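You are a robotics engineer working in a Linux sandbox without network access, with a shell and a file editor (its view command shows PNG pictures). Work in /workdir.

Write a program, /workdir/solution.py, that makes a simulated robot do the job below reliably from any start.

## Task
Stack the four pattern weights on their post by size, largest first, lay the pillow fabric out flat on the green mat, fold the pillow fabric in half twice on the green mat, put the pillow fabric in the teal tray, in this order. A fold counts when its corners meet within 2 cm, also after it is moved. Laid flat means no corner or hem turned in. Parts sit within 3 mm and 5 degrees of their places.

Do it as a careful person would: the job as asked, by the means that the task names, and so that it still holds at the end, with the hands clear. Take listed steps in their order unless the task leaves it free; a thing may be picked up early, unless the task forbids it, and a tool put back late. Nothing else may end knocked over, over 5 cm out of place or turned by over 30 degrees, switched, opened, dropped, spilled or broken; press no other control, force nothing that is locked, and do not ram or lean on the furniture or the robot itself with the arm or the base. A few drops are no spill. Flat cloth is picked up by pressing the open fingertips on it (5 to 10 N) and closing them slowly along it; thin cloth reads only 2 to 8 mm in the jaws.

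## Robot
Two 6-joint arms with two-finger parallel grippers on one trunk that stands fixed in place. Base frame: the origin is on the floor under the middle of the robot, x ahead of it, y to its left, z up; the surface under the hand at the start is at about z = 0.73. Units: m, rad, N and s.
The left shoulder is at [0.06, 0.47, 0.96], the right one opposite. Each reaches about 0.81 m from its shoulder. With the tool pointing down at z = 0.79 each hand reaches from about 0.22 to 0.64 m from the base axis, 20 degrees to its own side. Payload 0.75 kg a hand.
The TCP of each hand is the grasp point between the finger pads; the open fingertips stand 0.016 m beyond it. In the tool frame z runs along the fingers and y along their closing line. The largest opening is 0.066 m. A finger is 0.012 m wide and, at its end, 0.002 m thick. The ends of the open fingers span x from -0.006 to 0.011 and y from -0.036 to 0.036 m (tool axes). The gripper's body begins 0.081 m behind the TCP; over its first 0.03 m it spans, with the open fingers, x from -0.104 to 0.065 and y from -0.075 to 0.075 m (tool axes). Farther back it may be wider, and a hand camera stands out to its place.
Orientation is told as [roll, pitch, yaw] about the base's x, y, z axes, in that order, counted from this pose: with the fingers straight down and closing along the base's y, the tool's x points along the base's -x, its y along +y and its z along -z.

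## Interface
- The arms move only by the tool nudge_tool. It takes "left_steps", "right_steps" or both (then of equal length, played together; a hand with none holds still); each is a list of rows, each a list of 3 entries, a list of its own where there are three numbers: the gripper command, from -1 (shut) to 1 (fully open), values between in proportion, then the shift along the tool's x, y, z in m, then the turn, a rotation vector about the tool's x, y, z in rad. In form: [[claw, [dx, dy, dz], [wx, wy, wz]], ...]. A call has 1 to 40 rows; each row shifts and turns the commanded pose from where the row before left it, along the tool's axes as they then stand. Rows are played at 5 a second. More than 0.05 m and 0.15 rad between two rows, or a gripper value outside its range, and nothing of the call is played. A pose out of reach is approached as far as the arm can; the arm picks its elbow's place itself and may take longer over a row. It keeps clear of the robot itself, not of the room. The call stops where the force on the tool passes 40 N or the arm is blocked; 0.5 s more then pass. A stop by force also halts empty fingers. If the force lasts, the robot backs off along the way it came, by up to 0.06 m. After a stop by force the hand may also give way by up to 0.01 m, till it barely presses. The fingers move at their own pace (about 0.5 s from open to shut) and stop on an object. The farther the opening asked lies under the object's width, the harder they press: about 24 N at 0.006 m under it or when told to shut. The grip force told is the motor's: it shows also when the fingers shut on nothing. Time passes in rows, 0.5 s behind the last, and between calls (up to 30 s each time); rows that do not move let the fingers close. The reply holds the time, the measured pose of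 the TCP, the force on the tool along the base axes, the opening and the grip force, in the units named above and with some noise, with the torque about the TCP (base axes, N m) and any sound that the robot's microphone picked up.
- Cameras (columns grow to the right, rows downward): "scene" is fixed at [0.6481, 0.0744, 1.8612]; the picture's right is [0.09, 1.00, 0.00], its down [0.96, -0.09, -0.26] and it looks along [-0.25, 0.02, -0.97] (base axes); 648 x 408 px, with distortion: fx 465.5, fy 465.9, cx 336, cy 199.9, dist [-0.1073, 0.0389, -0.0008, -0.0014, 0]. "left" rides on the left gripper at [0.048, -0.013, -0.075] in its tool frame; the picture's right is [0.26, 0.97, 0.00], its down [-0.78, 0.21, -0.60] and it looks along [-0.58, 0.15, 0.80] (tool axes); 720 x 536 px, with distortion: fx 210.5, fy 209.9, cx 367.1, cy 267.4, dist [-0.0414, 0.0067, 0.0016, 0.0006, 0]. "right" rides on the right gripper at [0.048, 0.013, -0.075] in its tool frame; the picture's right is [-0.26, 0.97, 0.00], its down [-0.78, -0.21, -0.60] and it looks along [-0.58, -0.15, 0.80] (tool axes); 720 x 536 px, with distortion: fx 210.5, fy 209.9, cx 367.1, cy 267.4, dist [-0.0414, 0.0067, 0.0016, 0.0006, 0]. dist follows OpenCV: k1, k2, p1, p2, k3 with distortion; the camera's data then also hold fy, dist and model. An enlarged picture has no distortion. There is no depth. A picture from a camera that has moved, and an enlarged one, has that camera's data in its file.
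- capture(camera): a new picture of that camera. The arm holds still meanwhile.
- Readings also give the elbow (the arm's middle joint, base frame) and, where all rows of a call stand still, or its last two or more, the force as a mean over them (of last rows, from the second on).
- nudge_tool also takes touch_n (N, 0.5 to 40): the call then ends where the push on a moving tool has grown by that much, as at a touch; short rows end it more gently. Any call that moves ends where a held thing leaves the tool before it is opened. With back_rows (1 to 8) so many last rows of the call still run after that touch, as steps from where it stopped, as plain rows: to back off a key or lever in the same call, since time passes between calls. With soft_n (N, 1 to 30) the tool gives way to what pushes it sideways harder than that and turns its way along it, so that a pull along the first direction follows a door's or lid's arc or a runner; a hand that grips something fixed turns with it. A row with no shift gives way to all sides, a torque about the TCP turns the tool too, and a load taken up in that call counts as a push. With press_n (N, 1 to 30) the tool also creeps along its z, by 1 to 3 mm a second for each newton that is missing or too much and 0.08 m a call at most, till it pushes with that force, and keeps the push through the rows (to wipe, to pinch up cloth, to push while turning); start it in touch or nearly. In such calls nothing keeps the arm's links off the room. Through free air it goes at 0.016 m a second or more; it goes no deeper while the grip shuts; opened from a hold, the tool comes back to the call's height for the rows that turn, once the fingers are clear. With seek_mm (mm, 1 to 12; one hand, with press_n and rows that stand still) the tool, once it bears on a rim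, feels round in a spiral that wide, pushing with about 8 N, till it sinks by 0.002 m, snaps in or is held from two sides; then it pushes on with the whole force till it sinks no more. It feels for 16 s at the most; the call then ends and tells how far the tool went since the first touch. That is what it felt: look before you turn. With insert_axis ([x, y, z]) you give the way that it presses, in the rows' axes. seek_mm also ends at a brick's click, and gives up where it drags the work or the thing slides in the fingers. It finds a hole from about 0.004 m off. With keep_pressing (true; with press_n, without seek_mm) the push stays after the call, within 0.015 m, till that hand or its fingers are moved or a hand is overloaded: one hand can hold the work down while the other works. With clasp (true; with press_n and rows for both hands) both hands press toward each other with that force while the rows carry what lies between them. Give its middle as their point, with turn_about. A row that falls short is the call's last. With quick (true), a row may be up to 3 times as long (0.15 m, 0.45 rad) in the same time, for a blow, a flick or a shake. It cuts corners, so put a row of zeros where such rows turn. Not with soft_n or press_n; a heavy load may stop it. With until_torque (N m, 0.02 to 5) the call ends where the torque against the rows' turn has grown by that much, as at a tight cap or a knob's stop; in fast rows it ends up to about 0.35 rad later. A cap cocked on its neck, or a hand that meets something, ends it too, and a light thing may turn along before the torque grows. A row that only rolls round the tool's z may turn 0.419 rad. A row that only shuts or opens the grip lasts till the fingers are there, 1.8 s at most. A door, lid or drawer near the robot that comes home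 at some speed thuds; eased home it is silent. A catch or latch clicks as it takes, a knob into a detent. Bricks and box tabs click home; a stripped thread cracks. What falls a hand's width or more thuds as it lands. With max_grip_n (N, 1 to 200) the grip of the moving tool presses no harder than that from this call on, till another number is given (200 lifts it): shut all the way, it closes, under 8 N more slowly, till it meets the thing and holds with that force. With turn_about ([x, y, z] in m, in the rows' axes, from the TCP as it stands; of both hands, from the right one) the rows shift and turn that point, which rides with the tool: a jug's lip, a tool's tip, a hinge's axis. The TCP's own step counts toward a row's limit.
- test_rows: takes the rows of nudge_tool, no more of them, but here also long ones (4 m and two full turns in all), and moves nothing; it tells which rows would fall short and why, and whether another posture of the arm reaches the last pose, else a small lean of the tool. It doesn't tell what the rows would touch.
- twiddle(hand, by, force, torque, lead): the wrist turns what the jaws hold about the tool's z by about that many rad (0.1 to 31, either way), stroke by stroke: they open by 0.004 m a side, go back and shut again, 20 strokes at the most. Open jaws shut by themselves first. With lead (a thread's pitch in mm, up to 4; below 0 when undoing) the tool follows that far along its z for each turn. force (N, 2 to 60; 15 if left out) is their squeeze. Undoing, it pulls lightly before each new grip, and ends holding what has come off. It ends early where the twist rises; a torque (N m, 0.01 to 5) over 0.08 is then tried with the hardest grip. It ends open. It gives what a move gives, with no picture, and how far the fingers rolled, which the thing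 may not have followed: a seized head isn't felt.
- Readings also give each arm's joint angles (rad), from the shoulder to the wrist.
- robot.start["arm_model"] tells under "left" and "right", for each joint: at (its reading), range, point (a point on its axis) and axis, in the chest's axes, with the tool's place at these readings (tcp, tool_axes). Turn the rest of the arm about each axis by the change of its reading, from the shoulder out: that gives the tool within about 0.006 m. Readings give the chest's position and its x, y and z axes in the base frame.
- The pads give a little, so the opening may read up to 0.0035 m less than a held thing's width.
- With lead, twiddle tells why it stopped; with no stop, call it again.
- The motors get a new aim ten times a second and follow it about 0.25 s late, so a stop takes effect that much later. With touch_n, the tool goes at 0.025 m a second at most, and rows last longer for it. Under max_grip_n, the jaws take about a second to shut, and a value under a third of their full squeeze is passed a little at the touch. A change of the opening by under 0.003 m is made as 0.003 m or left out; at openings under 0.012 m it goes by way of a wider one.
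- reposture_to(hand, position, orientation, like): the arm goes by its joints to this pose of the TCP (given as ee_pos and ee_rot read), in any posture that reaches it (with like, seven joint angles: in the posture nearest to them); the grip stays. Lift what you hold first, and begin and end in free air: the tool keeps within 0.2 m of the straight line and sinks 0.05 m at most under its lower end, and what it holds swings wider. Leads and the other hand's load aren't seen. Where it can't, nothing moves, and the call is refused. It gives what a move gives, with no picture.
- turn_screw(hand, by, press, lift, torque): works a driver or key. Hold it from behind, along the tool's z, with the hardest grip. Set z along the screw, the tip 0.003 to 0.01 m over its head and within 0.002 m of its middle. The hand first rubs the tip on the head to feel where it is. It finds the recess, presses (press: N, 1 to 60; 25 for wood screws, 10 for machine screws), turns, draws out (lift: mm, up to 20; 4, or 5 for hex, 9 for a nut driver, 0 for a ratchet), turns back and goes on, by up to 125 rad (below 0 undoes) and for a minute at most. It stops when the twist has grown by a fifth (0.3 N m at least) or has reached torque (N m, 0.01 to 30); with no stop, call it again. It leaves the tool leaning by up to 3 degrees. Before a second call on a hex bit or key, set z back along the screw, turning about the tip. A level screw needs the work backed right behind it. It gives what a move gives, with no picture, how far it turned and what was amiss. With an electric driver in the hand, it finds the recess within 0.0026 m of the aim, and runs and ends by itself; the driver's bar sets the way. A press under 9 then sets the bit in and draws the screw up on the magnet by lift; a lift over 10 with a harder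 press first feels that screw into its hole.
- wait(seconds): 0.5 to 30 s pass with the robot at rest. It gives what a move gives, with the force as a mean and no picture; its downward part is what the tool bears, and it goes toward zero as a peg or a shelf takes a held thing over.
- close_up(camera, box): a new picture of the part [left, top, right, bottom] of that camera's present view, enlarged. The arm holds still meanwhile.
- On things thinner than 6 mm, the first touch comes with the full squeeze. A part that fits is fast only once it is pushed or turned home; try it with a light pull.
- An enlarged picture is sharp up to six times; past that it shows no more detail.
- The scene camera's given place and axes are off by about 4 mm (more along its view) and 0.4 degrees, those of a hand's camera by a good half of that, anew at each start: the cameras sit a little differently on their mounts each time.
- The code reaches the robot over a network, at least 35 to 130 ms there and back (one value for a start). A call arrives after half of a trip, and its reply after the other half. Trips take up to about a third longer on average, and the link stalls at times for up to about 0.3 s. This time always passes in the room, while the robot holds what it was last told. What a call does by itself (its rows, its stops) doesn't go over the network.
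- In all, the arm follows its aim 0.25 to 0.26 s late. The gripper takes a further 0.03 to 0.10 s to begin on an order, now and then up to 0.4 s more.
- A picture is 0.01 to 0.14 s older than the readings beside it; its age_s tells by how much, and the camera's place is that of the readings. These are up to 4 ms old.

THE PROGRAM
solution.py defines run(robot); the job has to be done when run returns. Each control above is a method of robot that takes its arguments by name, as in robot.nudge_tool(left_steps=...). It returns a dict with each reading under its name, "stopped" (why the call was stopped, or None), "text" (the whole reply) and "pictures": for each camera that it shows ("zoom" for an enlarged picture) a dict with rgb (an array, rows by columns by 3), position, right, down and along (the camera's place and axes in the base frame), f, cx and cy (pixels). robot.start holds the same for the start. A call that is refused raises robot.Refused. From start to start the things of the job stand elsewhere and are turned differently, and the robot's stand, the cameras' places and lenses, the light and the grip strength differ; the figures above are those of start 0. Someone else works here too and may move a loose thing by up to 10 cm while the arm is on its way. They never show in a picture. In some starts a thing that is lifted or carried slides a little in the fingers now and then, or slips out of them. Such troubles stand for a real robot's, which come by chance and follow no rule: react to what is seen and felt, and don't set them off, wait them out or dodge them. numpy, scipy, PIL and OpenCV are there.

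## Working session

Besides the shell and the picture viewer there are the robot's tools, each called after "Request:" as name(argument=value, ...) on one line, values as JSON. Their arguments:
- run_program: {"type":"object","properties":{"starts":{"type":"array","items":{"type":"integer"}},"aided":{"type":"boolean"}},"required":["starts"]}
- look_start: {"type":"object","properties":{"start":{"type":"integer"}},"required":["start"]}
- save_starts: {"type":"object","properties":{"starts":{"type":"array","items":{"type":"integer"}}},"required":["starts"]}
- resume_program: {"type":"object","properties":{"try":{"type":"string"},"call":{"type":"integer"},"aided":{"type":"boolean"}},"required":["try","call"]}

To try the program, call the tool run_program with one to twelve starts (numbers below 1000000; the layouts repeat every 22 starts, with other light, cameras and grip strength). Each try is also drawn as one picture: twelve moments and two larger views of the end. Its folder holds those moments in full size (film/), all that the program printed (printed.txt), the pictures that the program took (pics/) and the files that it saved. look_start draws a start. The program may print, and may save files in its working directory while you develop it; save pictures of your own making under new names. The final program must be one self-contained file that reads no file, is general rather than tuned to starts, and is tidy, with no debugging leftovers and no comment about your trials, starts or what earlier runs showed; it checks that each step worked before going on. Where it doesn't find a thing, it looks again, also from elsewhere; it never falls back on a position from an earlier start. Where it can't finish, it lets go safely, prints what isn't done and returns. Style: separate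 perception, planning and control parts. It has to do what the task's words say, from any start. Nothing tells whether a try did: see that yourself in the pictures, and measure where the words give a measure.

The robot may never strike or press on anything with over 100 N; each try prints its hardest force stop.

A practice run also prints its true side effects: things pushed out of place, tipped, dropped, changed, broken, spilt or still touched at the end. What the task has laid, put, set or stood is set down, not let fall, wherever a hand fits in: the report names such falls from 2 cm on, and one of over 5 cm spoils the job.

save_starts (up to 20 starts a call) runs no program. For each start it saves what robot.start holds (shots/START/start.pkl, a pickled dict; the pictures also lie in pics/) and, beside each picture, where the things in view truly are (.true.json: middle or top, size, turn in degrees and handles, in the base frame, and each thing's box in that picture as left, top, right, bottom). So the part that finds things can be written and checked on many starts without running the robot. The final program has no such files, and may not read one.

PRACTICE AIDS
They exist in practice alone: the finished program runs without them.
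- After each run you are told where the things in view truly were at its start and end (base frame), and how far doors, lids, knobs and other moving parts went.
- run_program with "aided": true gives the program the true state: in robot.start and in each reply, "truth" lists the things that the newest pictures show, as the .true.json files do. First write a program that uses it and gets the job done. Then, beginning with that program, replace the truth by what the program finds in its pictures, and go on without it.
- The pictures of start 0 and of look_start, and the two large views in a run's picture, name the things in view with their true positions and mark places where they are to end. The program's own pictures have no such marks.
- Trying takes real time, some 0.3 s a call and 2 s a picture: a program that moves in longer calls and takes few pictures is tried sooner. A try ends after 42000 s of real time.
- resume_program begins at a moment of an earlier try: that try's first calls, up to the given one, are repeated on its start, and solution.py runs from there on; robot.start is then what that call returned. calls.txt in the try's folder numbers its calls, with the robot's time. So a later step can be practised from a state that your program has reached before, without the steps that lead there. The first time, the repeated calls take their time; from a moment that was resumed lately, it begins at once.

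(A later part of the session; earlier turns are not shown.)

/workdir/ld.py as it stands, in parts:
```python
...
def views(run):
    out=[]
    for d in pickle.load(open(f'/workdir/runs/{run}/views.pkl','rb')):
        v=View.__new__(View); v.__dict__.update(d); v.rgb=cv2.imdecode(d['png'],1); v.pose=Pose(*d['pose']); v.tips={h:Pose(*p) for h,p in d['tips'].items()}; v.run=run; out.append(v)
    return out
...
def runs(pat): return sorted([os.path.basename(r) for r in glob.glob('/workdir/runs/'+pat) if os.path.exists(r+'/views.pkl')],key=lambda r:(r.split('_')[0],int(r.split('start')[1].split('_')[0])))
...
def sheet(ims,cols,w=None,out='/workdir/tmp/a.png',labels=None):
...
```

```bash
cd /workdir; head -8 runs/007_start0/log.txt | cut -c1-200; for r in runs/007*; do echo $r; tail -n 11 $r/log.txt | grep -v "array"| cut -c1-170; done; python3 -c "
from ld import *
ims=[];lab=[]
for run in runs('007*'):
    V=views(run)[-6:]; V=[V[i] for i in (1,2,4,5)]; ims+=[v.rgb[:411] for v in V]; lab+=[f'{run} {v.n}' for v in V]
sheet(ims,4,490,labels=lab)"
```

```text
[3 4s 3r]    left [0.229 0.258 1.001] err [ 1.3 -0.5  1. ] [-0.2 -0.1 -0.1] F [2.1, -2.7, 1.0] o 0.066 q [ 0.9  -0.27  2.    0.    1.4  -0.  ]
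[3 4s 3r]    right [ 0.2274 -0.2583  1.002 ] err [-0.2  0.2  2. ] [ 0.3 -0.2 -0.1] F [2.4, 4.0, 2.8] o 0.066 q [ 0.9  -0.28  2.01  0.    1.41  0.  ]
[5 4s 4r] scene Rectangle(middle=array([0.472, 0.077]), size=array([0.42, 0.52]), yaw=np.float64(0.0)) [-0.0023 -0.0015  0.0019] [ 0.0621 -0.1029  0.2359]
[6 6s 6r] lag left [-1.8671  0.1646 10.853  -4.5318 -4.1187  3.3935] [-3. 10. -8. -2. -3.  4.] [0.7092 0.2688 1.408  0.0006 1.2656 0.1977]
[6 6s 6r] lag right [-0.5922 11.4371 -5.3405 -1.7158 -1.7488  1.7398] [-3. 10. -8. -2. -3.  4.] [0.7091 0.2689 1.4079 0.0005 1.2656 0.1976]
[7 6s 7r] left (array([-2. ,  3.5,  2.8]), array([-0.98, -0.34, -2.15]))
[8 6s 8r] right (array([-9.9,  8.5, -1.2]), array([ 1.71, -1.64, -1.98]))
[9 9s 9r] lag left [ 5.7834  4.1726  3.5797  1.3754 -5.7567  2.5206] [ 3. 10.  8.  2. -3.  4.] [ 0.861   0.5699  1.6371 -0.0158  0.9509  0.7371]
runs/007_start0
[33 28s 40r] lag right [0.6255 5.081  3.672  0.7204 0.7241 3.2263] [  3. -10.  -8.   2.   3.   4.] [ 0.7788  0.3283  1.7278  0.005   1.021  -0.0585]
[37 31s 44r]    fabric [[0.739, 0.59, 0.745], [0.573, 0.54, 0.739], [0.615, 0.371, 0.739], [0.809, 0.431, 0.747]] open 0.27 top 0.794 {}
[40 38s 60r]    left [0.6385 0.4058 0.7419] err [13.3 11.5 15.9] [ 0.  -2.7  0.6] F [8.0, 1.3, 16.9] o 0.0298 q [ 0.12  1.03  0.9  -0.02  1.13  1.19]
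[42 40s 75r]    left [0.6356 0.4053 0.7364] err [10.4 11.  10.4] [ 0.1 -1.8  1.1] F [-3.7, 1.7, 13.2] o 0.0078 q [ 0.12  1.04  0.9  -0.02  1.13  1.2 ]
[43 45s 100r]    left [0.5991 0.1456 1.265 ] err [-0.8 -4.4 -5. ] [ 0.2  0.7 -0.2] F [-8.1, 4.4, -5.3] o 0.0018 q [ 0.54  0.35  0.82 -0.01  0.75  0.05]
[44 45s 101r]    fabric [[0.614, 0.095, 0.776], [0.657, 0.189, 0.999], [0.593, 0.159, 1.239], [0.666, 0.202, 0.9]] open 0.09 top 1.278 {}
[45 50s 115r]    left [ 0.298  -0.1503  0.7377] err [-2.  -0.3 -2.3] [ 0.2 -0.   0.1] F [-2.3, 9.3, 5.4] o 0.002 q [ 1.2   1.08  0.9  -0.01  0.68  0.04]
[50 55s 127r]    fabric [[0.629, 0.083, 0.731], [0.513, 0.006, 0.754], [0.278, -0.127, 0.752], [0.424, 0.18, 0.731]] open 0.49 top 0.769 {}
[50 55s 127r] end
runs/007_start1
[42 38s 68r]    left [0.5671 0.3599 0.7368] err [0. 0. 0.] [0. 0. 0.] F [2.1, -0.2, -0.8] o 0.0078 q [ 0.22  0.77  1.44 -0.01  0.81 -1.06]
[43 43s 98r]    >> nudge_tool ['stops so far: 1, the hardest at 40 N']
[43 43s 98r]    left [0.5982 0.15   1.2767] err [-1.8 -0.   6.7] [-0.1 -0.8  0.4] F [-7.1, 3.9, -4.7] o 0.0017 q [ 0.55  0.26  0.93 -0.04  0.67  0.02]
[44 43s 99r]    fabric [[0.589, 0.173, 0.81], [0.649, 0.197, 1.001], [0.587, 0.139, 1.275], [0.553, 0.215, 0.944]] open 0.1 top 1.292 {}
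[45 44s 103r]    >> reposture_to ['stops so far: 1, the hardest at 40 N']
[46 49s 118r]    >> nudge_tool ['stops so far: 1, the hardest at 40 N']
[46 49s 118r]    left [ 0.3015 -0.1511  0.7396] err [ 1.5 -1.1 -0.4] [ 0.1 -0.1  0.1] F [-3.3, 8.7, 4.5] o 0.0017 q [ 1.22  1.06  0.95 -0.02  0.62  0.02]
[48 50s 124r]    >> nudge_tool ['stops so far: 1, the hardest at 40 N']
[50 54s 129r]    >> nudge_tool ['stops so far: 1, the hardest at 40 N']
[51 54s 130r]    fabric [[0.609, 0.154, 0.731], [0.474, 0.069, 0.754], [0.272, -0.148, 0.731], [0.456, 0.049, 0.731]] open 0.41 top 0.774 {}
[51 54s 130r] end
runs/007_start2
[33 29s 43r] lag right [ 1.4325 10.757   1.5222  3.035  -3.6986 -6.1263] [  3. -10.  -8.   2.   3.   4.] [ 0.7978  0.3174  1.7462 -0.0165  0.9679  0.1206]
[37 32s 47r]    fabric [[0.748, 0.454, 0.745], [0.583, 0.402, 0.739], [0.628, 0.234, 0.739], [0.82, 0.296, 0.747]] open 0.27 top 0.794 {}
[40 38s 52r]    left [0.6058 0.2705 0.8644] err [ -3.2   3.7 -25.1] [ 0.9  1.9 -0.4] F [0.5, -0.1, -2.4] o 0.0303 q [0.31 1.06 0.42 0.09 1.68 1.41]
[42 40s 55r]    left [0.606  0.27   0.8684] err [ -3.    3.2 -21.1] [ 0.8  1.6 -0.3] F [13.4, -4.3, 0.0] o 0.0 q [0.31 1.05 0.42 0.09 1.68 1.41]
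[43 48s 61r]    left [0.2874 0.0004 0.8832] err [ -0.3   0.9 -11.1] [ 1.   0.2 -1. ] F [1.8, -2.8, 1.4] o 0.0 q [1.06 1.07 0.36 0.1  2.02 0.15]
[44 48s 62r]    fabric [[0.748, 0.454, 0.745], [0.583, 0.402, 0.739], [0.628, 0.234, 0.739], [0.82, 0.296, 0.747]] open 0.27 top 0.794 {}
[45 56s 67r]    left [0.5145 0.2293 0.8792] err [ -1.6   3.5 -17.6] [ 1.3  1.4 -0.8] F [9.6, -5.2, -0.5] o 0.0 q [0.44 1.07 0.38 0.11 2.01 0.05]
[50 61s 72r]    fabric [[0.748, 0.454, 0.745], [0.583, 0.402, 0.739], [0.628, 0.234, 0.739], [0.82, 0.296, 0.747]] open 0.27 top 0.794 {}
[50 61s 72r] end
runs/007_start3
[33 28s 39r] lag right [ 3.9754 12.0939 -4.3259 -4.4036 -0.4675  4.2238] [  3. -10.  -8.   2.   3.   4.] [ 0.8067  0.3402  1.7141 -0.0079  0.9831  0.0347]
[37 30s 44r]    fabric [[0.743, 0.588, 0.745], [0.573, 0.554, 0.739], [0.599, 0.382, 0.739], [0.798, 0.424, 0.747]] open 0.28 top 0.794 {}
[40 35s 56r]    left [0.6181 0.409  0.7418] err [12.  14.2 15.8] [-0.3 -1.9  1.3] F [2.4, 4.1, 16.2] o 0.0293 q [ 0.08  0.96  1.05  0.04  1.03 -0.58]
[42 42s 93r]    left [0.6152 0.4035 0.7357] err [9.1 8.7 9.7] [-0.1 -1.6  0.7] F [0.5, 1.8, 15.1] o 0.0022 q [ 0.1   0.97  1.06  0.04  1.02 -0.57]
[43 48s 115r]    left [ 0.3562 -0.1012  1.2635] err [-3.8 -1.2 -6.5] [ 0.7  0.  -0. ] F [-4.0, 6.4, -5.7] o 0.002 q [ 1.07  0.31  0.93  0.05  0.6  -0.06]
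[44 48s 116r]    fabric [[0.339, -0.111, 0.792], [0.375, -0.049, 0.979], [0.34, -0.108, 1.266], [0.32, -0.041, 0.925]] open 0.09 top 1.275 {}
[45 53s 128r]    left [0.6404 0.1705 0.7377] err [ 0.4  0.5 -2.3] [0.1 0.4 0. ] F [-8.5, 3.1, 4.5] o 0.002 q [ 0.45  1.02  1.02  0.06  0.59 -0.08]
[50 57s 139r]    fabric [[0.33, -0.13, 0.735], [0.415, 0.069, 0.733], [0.647, 0.152, 0.755], [0.509, -0.091, 0.732]] open 0.42 top 0.772 {}
[50 57s 139r] end
runs/007_start4
[33 29s 41r] lag right [ 3.4182  6.1268  3.4936 -2.6491 -4.1189  7.6294] [  3. -10.  -8.   2.   3.   4.] [ 0.8136  0.3342  1.7246 -0.0457  1.0263 -0.0367]
[37 32s 46r]    fabric [[0.716, 0.488, 0.745], [0.543, 0.493, 0.739], [0.53, 0.319, 0.739], [0.733, 0.315, 0.747]] open 0.27 top 0.794 {}
[40 36s 57r]    left [0.5736 0.4566 0.7406] err [ 10.1 -16.6  14.6] [-0.3 -1.9 -1.3] F [-2.7, -4.2, 21.2] o 0.0288 q [ 0.01  0.77  1.43  0.05  0.85 -0.81]
[42 43s 101r]    left [0.5732 0.4577 0.7356] err [  9.7 -15.4   9.6] [-0.3 -1.8 -1.1] F [-2.0, -4.0, 15.6] o 0.0036 q [ 0.01  0.78  1.43  0.05  0.84 -0.8 ]
[43 49s 121r]    left [0.6004 0.1441 1.2682] err [ 0.4 -5.9 -1.8] [ 0.4  0.3 -0.4] F [-7.3, 3.4, -4.7] o 0.0022 q [ 0.53  0.29  0.9   0.04  0.7  -0.  ]
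[44 49s 122r]    fabric [[0.675, 0.141, 0.933], [0.607, 0.167, 1.237], [0.68, 0.109, 1.032], [0.58, 0.064, 0.837]] open 0.13 top 1.288 {}
[45 54s 137r]    left [ 0.3006 -0.1494  0.7361] err [ 0.6  0.6 -3.9] [0.4 0.1 0.2] F [-2.9, 6.0, 3.8] o 0.0022 q [1.19 1.05 0.97 0.03 0.62 0.01]
[50 58s 148r]    fabric [[0.45, 0.107, 0.731], [0.278, -0.138, 0.745], [0.464, 0.017, 0.739], [0.582, 0.017, 0.731]] open 0.39 top 0.772 {}
[50 58s 148r] end
runs/007_start5
[33 28s 40r] lag right [ 4.5129  8.076  -1.7221 -3.7005  3.3238  1.8795] [  3. -10.  -8.   2.   3.   4.] [ 0.806   0.3154  1.7489 -0.0356  0.9404  0.011 ]
[37 31s 45r]    fabric [[0.752, 0.534, 0.745], [0.58, 0.512, 0.739], [0.595, 0.338, 0.739], [0.795, 0.366, 0.747]] open 0.27 top 0.794 {}
[40 37s 63r]    left [0.6043 0.481  0.743 ] err [ 14.3 -20.1  17. ] [-0.  -2.6 -1.6] F [3.3, -5.6, 20.8] o 0.0295 q [-0.02  0.92  1.12  0.    1.03  0.87]
[42 44s 106r]    left [0.6006 0.4873 0.7361] err [ 10.5 -13.8  10.1] [-0.4 -1.9 -0.9] F [0.7, -3.6, 15.7] o 0.0029 q [-0.03  0.93  1.13  0.01  1.03  0.86]
[43 51s 132r]    left [ 0.3594 -0.1019  1.2623] err [-0.6 -1.9 -7.7] [ 0.7  0.2 -0. ] F [-3.2, 8.4, -6.4] o 0.0022 q [ 1.06  0.42  0.77  0.03  0.71 -0.06]
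[44 51s 133r]    fabric [[0.427, -0.023, 0.906], [0.389, -0.086, 1.232], [0.338, -0.043, 1.002], [0.338, -0.19, 0.804]] open 0.14 top 1.27 {}
[45 56s 146r]    left [0.6388 0.1727 0.7353] err [-1.2  2.7 -4.7] [0.2 0.6 0.1] F [-8.6, 3.9, 3.1] o 0.0022 q [ 0.47  1.09  0.89  0.    0.71 -0.03]
[50 61s 156r]    fabric [[0.498, -0.009, 0.732], [0.661, 0.198, 0.748], [0.502, 0.151, 0.731], [0.337, -0.133, 0.731]] open 0.45 top 0.771 {}
[50 61s 156r] end
```

View /workdir/tmp/a.png

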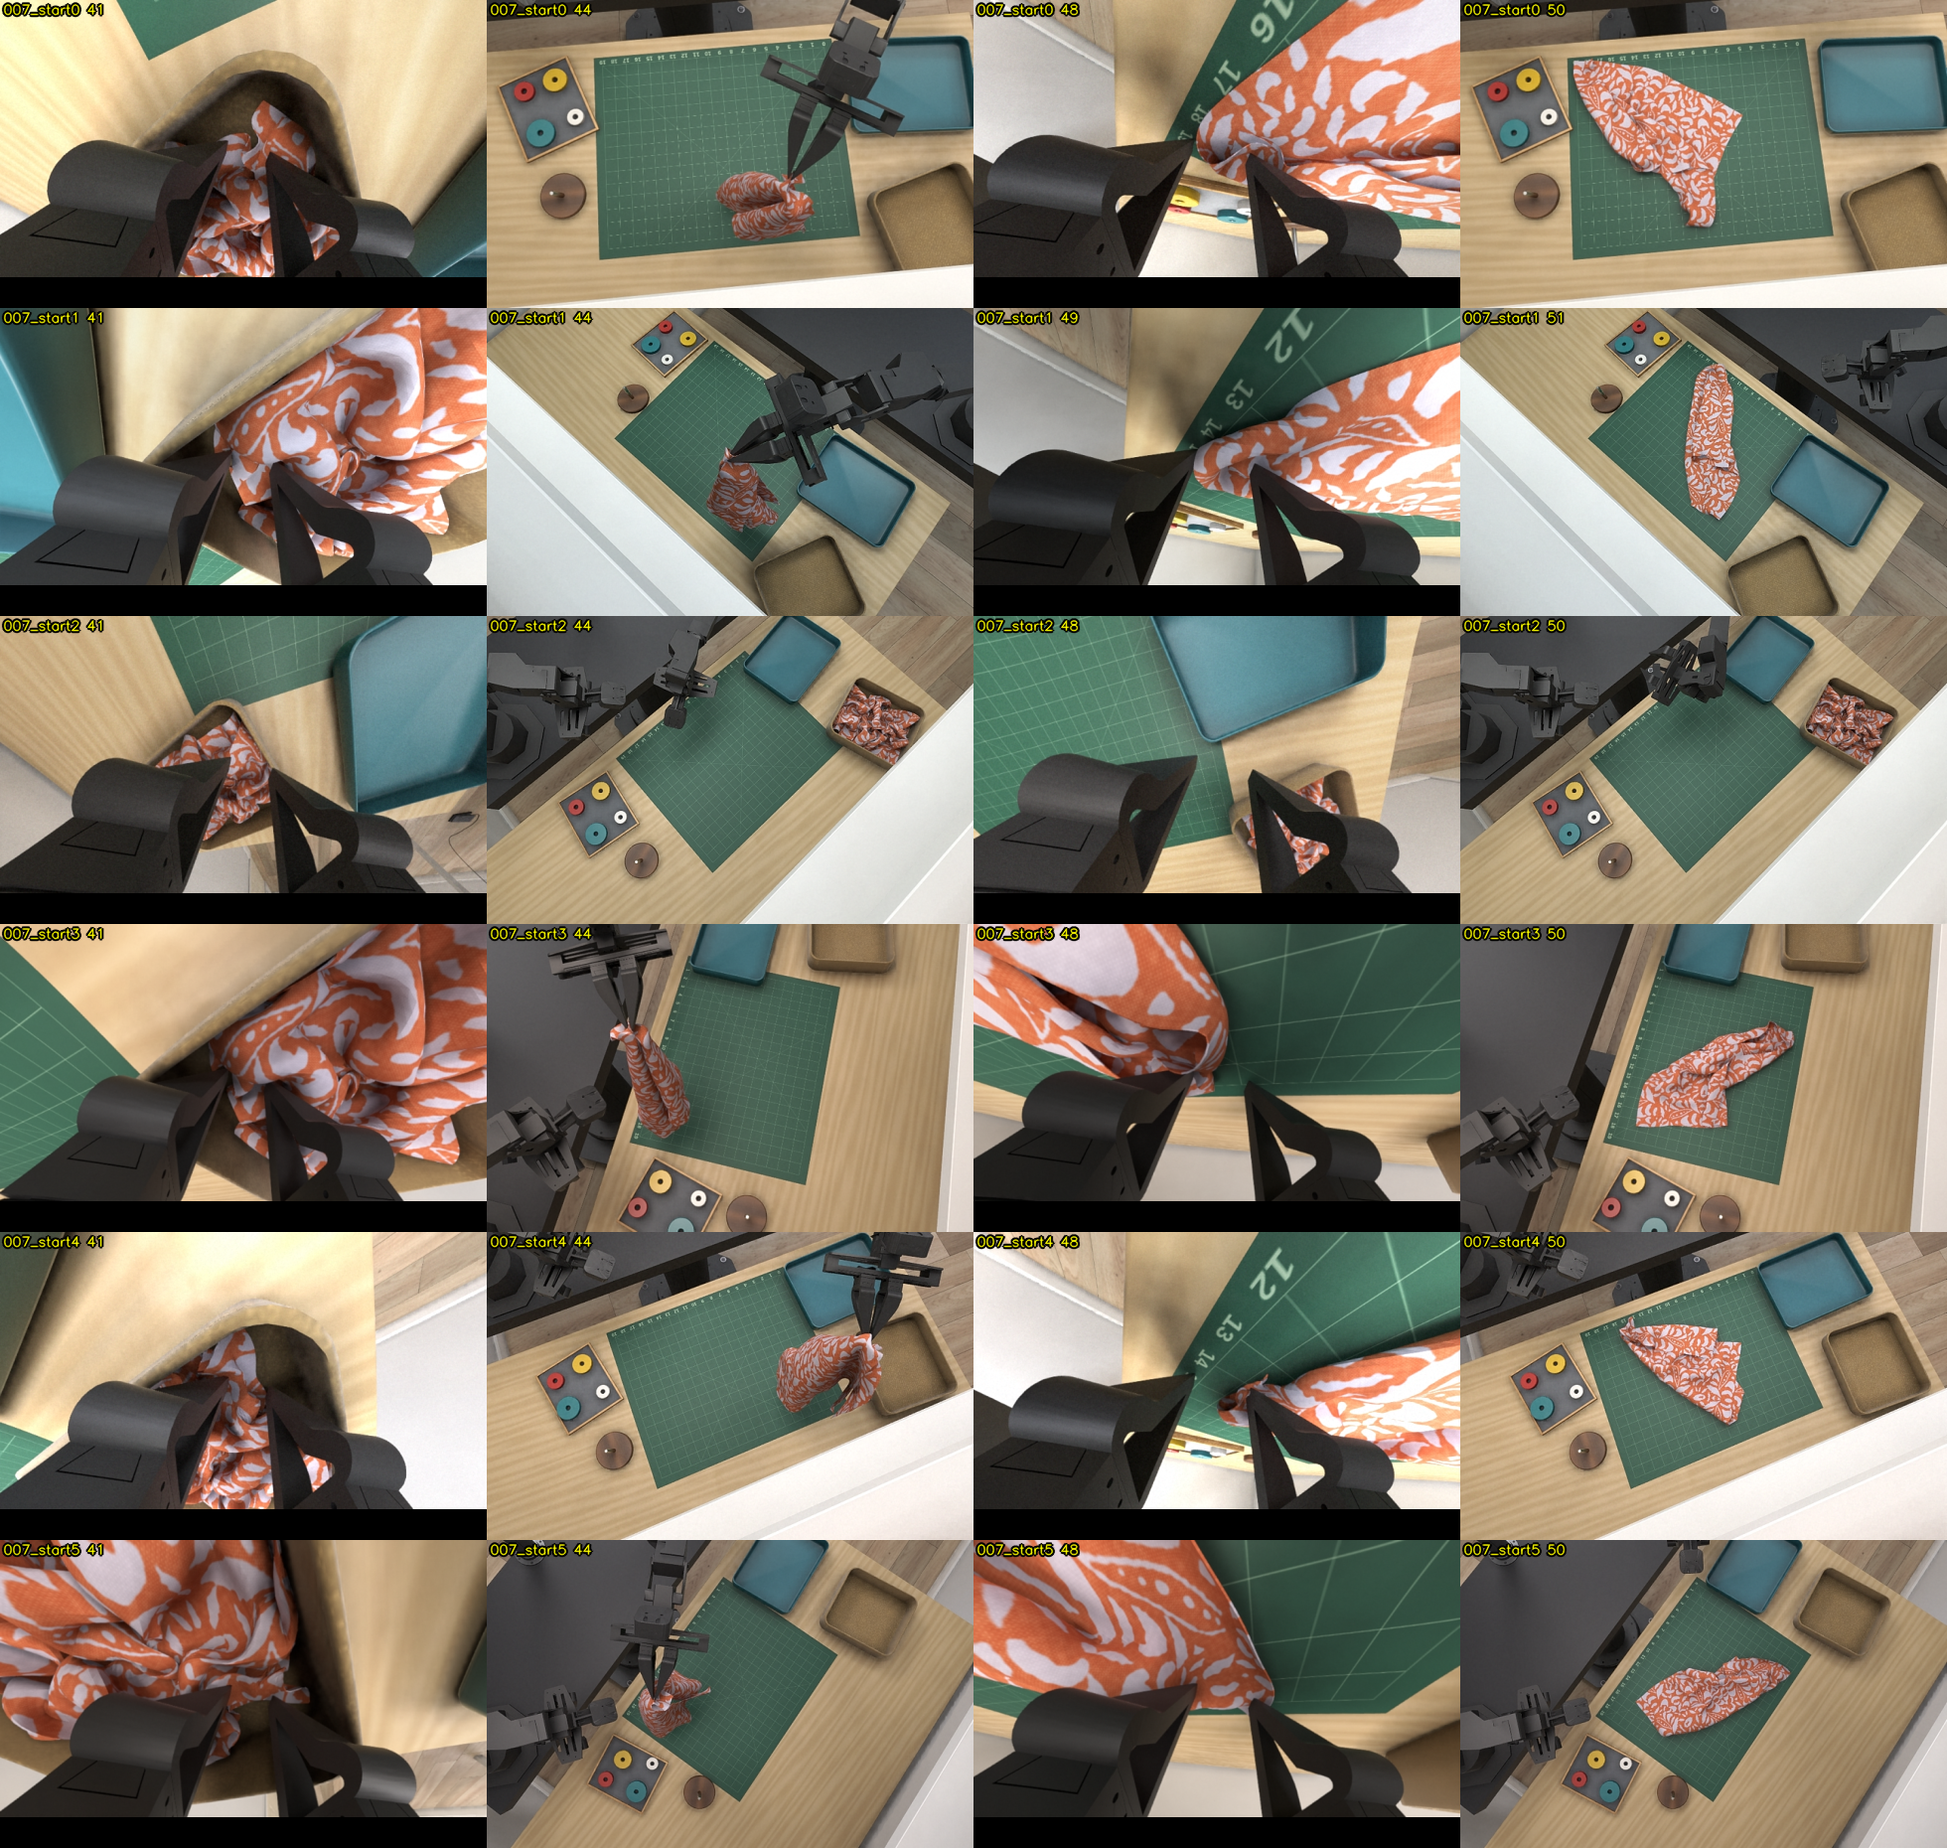

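```bash
cd /workdir; ls; wc -l src/*.py; cat src/00_head.py src/10_view.py
```

```text
cam.py
core.py
dev.py
e1.py
e2.py
e3.py
e4.py
ed.py
fitm.py
kin.py
ld.py
mk.py
mont.py
pics
reg.py
runs
shots
solution.py
src
start0
tmp
xlib.py
  109 src/00_head.py
  191 src/10_view.py
   97 src/30_arm.py
  135 src/50_rig.py
   53 src/60_calib.py
  585 total
"""Stack the pattern weights on their post, then spread, fold and put away the pillow fabric.

Parts, in order: geometry, perception (pictures to places), planning (places to
hand poses), control (hand poses to robot calls) and the job that ties them up.

All places are told in the base frame as pinned to the cutting mat: its inch grid
is the target against which the scene camera and both arms are calibrated.
"""
from collections import namedtuple
from copy import copy
from itertools import combinations, product

import cv2
import numpy as np
from scipy import ndimage
from scipy.optimize import least_squares
from scipy.spatial.transform import Rotation

HANDS = ("left", "right")
SIDE = {"left": 1.0, "right": -1.0}
TABLE_Z = 0.73
GRID_PITCH = 0.0254
MAT_SIZE = np.array([0.42, 0.52])
FULL_OPENING = 0.066
FINGERTIP = np.array([0.003, 0.0, 0.0155])  # from the TCP, in tool axes
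FINGERTIP_WIDTH = 0.01
TOOL_DOWN = np.diag([-1.0, 1.0, -1.0])
UP = np.array([0.0, 0.0, 1.0])


class StepFailed(Exception):
    """A step of the job cannot be completed."""


# ======================================================================== geometry

Pose = namedtuple("Pose", "point axes")


def turn(vector):
    """Rotation matrix of a rotation vector."""
    return cv2.Rodrigues(np.asarray(vector, float))[0]


def turn_vector(matrix):
    return Rotation.from_matrix(matrix).as_rotvec()


def length(vectors):
    return np.linalg.norm(vectors, axis=-1)


def unit(vectors):
    return np.asarray(vectors) / np.maximum(length(vectors), 1e-9)[..., None]


def bearing(vector):
    return float(np.arctan2(vector[1], vector[0]))


def heading(angle):
    return np.stack([np.cos(angle), np.sin(angle)], -1)


def leftward(vector):
    """A plane vector turned by a quarter turn."""
    return np.array([-vector[1], vector[0]])


def above(places, height=0.0):
    """Points at a height over the table."""
    places = np.asarray(places, float)[..., :2]
    return np.concatenate([places, np.full_like(places[..., :1], TABLE_Z + height)], -1)


def blend(first, second, share):
    swing = turn_vector(first.axes.T @ second.axes)
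    return Pose(first.point + share * (second.point - first.point), first.axes @ turn(share * swing))


class Rectangle(namedtuple("Rectangle", "middle size yaw")):
    """A rectangle on the table; its first axis is the one nearer to the base's x."""

    @classmethod
    def around(cls, places):
        middle, size, degrees = cv2.minAreaRect(np.float32(places[:, :2] * 1000))
        quarters = round(degrees / 90)
        size = size[::-1] if quarters % 2 else size
        return cls(np.array(middle) / 1000, np.array(size) / 1000, np.radians(degrees - 90 * quarters))

    @property
    def axes(self):
        return np.array([heading(self.yaw), leftward(heading(self.yaw))]).T

    @property
    def corners(self):
        return self.place(np.array([[-1, -1], [1, -1], [1, 1], [-1, 1]]) * self.size / 2)

    def place(self, local):
        return self.middle + np.asarray(local) @ self.axes.T

    def local(self, places):
        return (np.asarray(places)[..., :2] - self.middle) @ self.axes

    def depth(self, places):
        """How far places lie inside the outline; negative outside."""
        return (self.size / 2 - np.abs(self.local(places))).min(-1)


# ====================================================================== perception

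class View:
    """A picture with the pose and the lens of its camera."""

    def __init__(self, picture):
        self.rgb = np.ascontiguousarray(picture["rgb"], np.uint8)
        axes = np.array([picture["right"], picture["down"], picture["along"]]).T
        self.pose = Pose(np.array(picture["position"], float), turn(turn_vector(axes)))
        self.focal = np.array([picture["f"], picture.get("fy", picture["f"])], float)
        self.centre = np.array([picture["cx"], picture["cy"]], float)
        self.distortion = np.array(picture.get("dist", np.zeros(5)), float)

    @property
    def size(self):
        return np.array(self.rgb.shape[1::-1])

    def pixels(self, points):
        """Where points show in the picture; far outside it for those out of view."""
        local = (np.asarray(points) - self.pose.point) @ self.pose.axes
        x, y = np.moveaxis(np.clip(local[..., :2] / np.maximum(local[..., 2:], 1e-4), -4, 4), -1, 0)
        k1, k2, p1, p2, k3 = self.distortion
        r = x * x + y * y
        gain = 1 + r * (k1 + r * (k2 + r * k3))
        bent = [x * gain + 2 * p1 * x * y + p2 * (r + 2 * x * x),
                y * gain + 2 * p2 * x * y + p1 * (r + 2 * y * y)]
        return self.centre + self.focal * np.stack(bent, -1)

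    def rays(self, pixels):
        lens = np.array([[self.focal[0], 0, self.centre[0]], [0, self.focal[1], self.centre[1]], [0, 0, 1]])
        flat = cv2.undistortPointsIter(np.asarray(pixels, float).reshape(-1, 1, 2), lens, self.distortion,
                                       None, None, (cv2.TERM_CRITERIA_COUNT, 25, 0)).reshape(-1, 2)
        return unit(np.c_[flat, np.ones(len(flat))] @ self.pose.axes.T)

    def box_around(self, points):
        """The part of the picture that holds these points: left, top, right, bottom."""
        pixels = self.pixels(points)
        low = np.clip(np.floor(pixels.min(0)), 0, self.size - 16)
        high = np.clip(np.ceil(pixels.max(0)), low + 16, self.size)
        return [int(value) for value in (*low, *high)]

    def sample(self, points, image=None):
        """Colours (or another image's values) at a two-way array of points; zero out of view."""
        pixels = np.float32(np.clip(self.pixels(points), -9, 9999))
        return cv2.remap(self.rgb if image is None else image, pixels[..., 0], pixels[..., 1], cv2.INTER_LINEAR)


def hit_level(origin, rays, height=0.0):
    """Where rays meet the level plane at a height over the table."""
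    return origin[:2] + rays[:, :2] * ((TABLE_Z + height - origin[2]) / rays[:, 2:])


class TopView:
    """A picture redrawn as a square map of a level plane: rows run along x, columns along y."""

    def __init__(self, view, middle, reach, step, height=0.0):
        self.step = step
        self.origin = np.asarray(middle)[:2] - reach
        count = int(round(2 * reach / step)) + 1
        self.places = self.origin + step * np.moveaxis(np.mgrid[:count, :count], 0, -1)
        self.rgb = view.sample(above(self.places, height))

    def disc(self, diameter):
        width = 2 * int(round(diameter / self.step / 2)) + 1
        return cv2.getStructuringElement(cv2.MORPH_ELLIPSE, (width, width))

    def opened(self, mask, diameter):
        return cv2.morphologyEx(np.uint8(mask), cv2.MORPH_OPEN, self.disc(diameter)) > 0

    def closed(self, mask, diameter):
        return cv2.morphologyEx(np.uint8(mask), cv2.MORPH_CLOSE, self.disc(diameter)) > 0

    def area(self, mask):
        return np.count_nonzero(mask) * self.step ** 2

    def patches(self, mask, least_area):
        """The mask's connected parts with their holes filled, largest first."""
        labels, _ = ndimage.label(mask)
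        areas = np.bincount(labels.ravel())[1:] * self.step ** 2
        return [ndimage.binary_fill_holes(labels == k + 1) for k in np.argsort(-areas) if areas[k] >= least_area]

    def outline(self, mask):
        """Places along the rim of a patch, anticlockwise."""
        rims, _ = cv2.findContours(np.uint8(mask), cv2.RETR_EXTERNAL, cv2.CHAIN_APPROX_NONE)
        return self.origin + self.step * max(rims, key=len)[:, 0, ::-1]


def hue_saturation_value(rgb):
    """Hue in degrees; saturation and value from 0 to 1."""
    return cv2.split(cv2.cvtColor(cv2.GaussianBlur(np.float32(rgb) / 255, (0, 0), 1.0), cv2.COLOR_RGB2HSV))


def mat_coloured(rgb):
    hue, saturation, value = hue_saturation_value(rgb)
    return (hue > 100) & (hue < 172) & (saturation > 0.1) & (value > 0.14)


def wood_coloured(rgb):
    hue, saturation, value = hue_saturation_value(rgb)
    return (hue > 24) & (hue < 65) & (saturation > 0.08) & (value > 0.45)


def find_mat(view):
    top = TopView(view, (0.5, 0.0), 0.6, 0.002)
    for patch in top.patches(top.opened(top.closed(mat_coloured(top.rgb), 0.006), 0.02), 0.1):
        seen = Rectangle.around(top.outline(patch))
        if np.abs(seen.size - MAT_SIZE).max() < 0.03:
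            return seen._replace(size=MAT_SIZE)
    return None


def grid_line_pixels(rgb):
    """Pixels on the middles of the mat's pale lines, and the lines' directions there."""
    on_mat = cv2.morphologyEx(np.uint8(mat_coloured(rgb)), cv2.MORPH_CLOSE, np.ones((3, 3)))
    on_mat = cv2.erode(on_mat, np.ones((9, 9))) > 0
    light = cv2.GaussianBlur(np.log(np.float32(rgb).mean(2) + 10), (0, 0), 1.3)
    dy, dx = np.gradient(light)
    (dxy, dxx), dyy = np.gradient(dx), np.gradient(dy, axis=0)
    crest = np.maximum(np.hypot((dxx - dyy) / 2, dxy) - (dxx + dyy) / 2, 1e-9) * on_mat + 1e-9
    if on_mat.sum() < 2000:
        return np.zeros((0, 2)), np.zeros((0, 2))
    at = np.nonzero(crest > min(0.008, np.percentile(crest[on_mat], 85)))
    sine, cosine = (cv2.GaussianBlur(part * crest ** 2, (0, 0), 2)[at] for part in (-2 * dxy, dyy - dxx))
    across = heading(np.arctan2(sine, cosine) / 2)
    offset = (dx[at] * across[:, 0] + dy[at] * across[:, 1]) / crest[at]
    keep = np.nonzero(np.abs(offset) < 0.6)[0]
    keep = keep[::len(keep) // 2500 + 1]
    return (np.c_[at[1], at[0]] + across * offset[:, None])[keep], across[keep, ::-1] * [1, -1]


def camera_pose_on_mat(view, mat, far_off=False):
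    """The camera's true pose, from the grid in its picture and its rough pose; None if unclear.

    far_off: the rough pose may be wrong by several degrees and by whole cells."""
    pixels, along = grid_line_pixels(view.rgb)
    if len(pixels) < 400:
        return None
    mat_axes = turn(mat.yaw * UP)
    rays = view.rays(pixels) @ mat_axes
    normals = unit(np.cross(rays, view.rays(pixels + along) @ mat_axes))
    swing = np.zeros(3)
    for scale in (0.08, 0.03) if far_off else ():
        swing = least_squares(lambda w: np.abs(normals @ turn(w).T)[:, :2].min(1), swing,
                              loss="arctan", f_scale=scale).x
    slant = np.abs(normals @ turn(swing).T)[:, :2]
    keep = (slant.min(1) < 0.1) & (rays[:, 2] < -0.45)
    rays, axis = rays[keep], slant[keep].argmax(1)
    if np.bincount(axis, minlength=2).min() < 100:
        return None

    def in_cells(guess):
        places = hit_level(guess[3:], rays @ turn(guess[:3]).T)
        return places[np.arange(len(axis)), axis] / GRID_PITCH - 0.5

    def miss(guess):
        off_line = (in_cells(guess) + 0.5) % 1 - 0.5
        return off_line * GRID_PITCH * rays[:, 2] ** 2 * view.focal[0] / (guess[5] - TABLE_Z)

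    def phases(guess):
        waves = np.exp(2j * np.pi * in_cells(guess))
        return np.array([waves[axis == k].mean() for k in (0, 1)])

    rough = mat.local(view.pose.point)
    guess = max((np.r_[swing, rough, view.pose.point[2] + rise] for rise in np.arange(-0.02, 0.02, 0.001)),
                key=lambda option: np.abs(phases(option)).sum())
    guess[3:5] -= np.angle(phases(guess)) / (2 * np.pi) * GRID_PITCH
    for scale in (2.0, 0.7):
        guess = least_squares(miss, guess, loss="arctan", f_scale=scale, x_scale="jac", max_nfev=60).x
    if np.mean(np.abs(miss(guess)) < 0.7) < 0.75 or length(guess[:3]) > 0.25:
        return None
    axes = mat_axes @ turn(guess[:3]) @ mat_axes.T @ view.pose.axes
    guess[3:5] -= np.round((guess[3:5] - rough) / GRID_PITCH) * GRID_PITCH
    pose = Pose(np.r_[mat.place(guess[3:5]), guess[5]], axes)
    return match_mat_outline(view, mat, pose) if far_off else pose


def match_mat_outline(view, mat, pose):
    """Shift a camera pose by the whole grid cells that make the mat's outline fit its picture."""
    rows, columns = np.mgrid[2:view.size[1]:5, 2:view.size[0]:5].reshape(2, -1)
    rays = view.rays(np.c_[columns, rows]) @ view.pose.axes @ pose.axes.T
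    green, wood = (hit_level(pose.point, rays[test(view.rgb)[rows, columns] & (rays[:, 2] < -0.3)])
                   for test in (mat_coloured, wood_coloured))

    def misfit(shift):
        wrong = np.sum(mat.depth(green + shift) < -0.003) + np.sum(mat.depth(wood + shift) > 0.003)
        return wrong + 10 * length(shift) / GRID_PITCH

    shift = min((mat.axes @ cells * GRID_PITCH for cells in product((-1, 0, 1), repeat=2)), key=misfit)
    return Pose(pose.point + np.r_[shift, 0], pose.axes)
```

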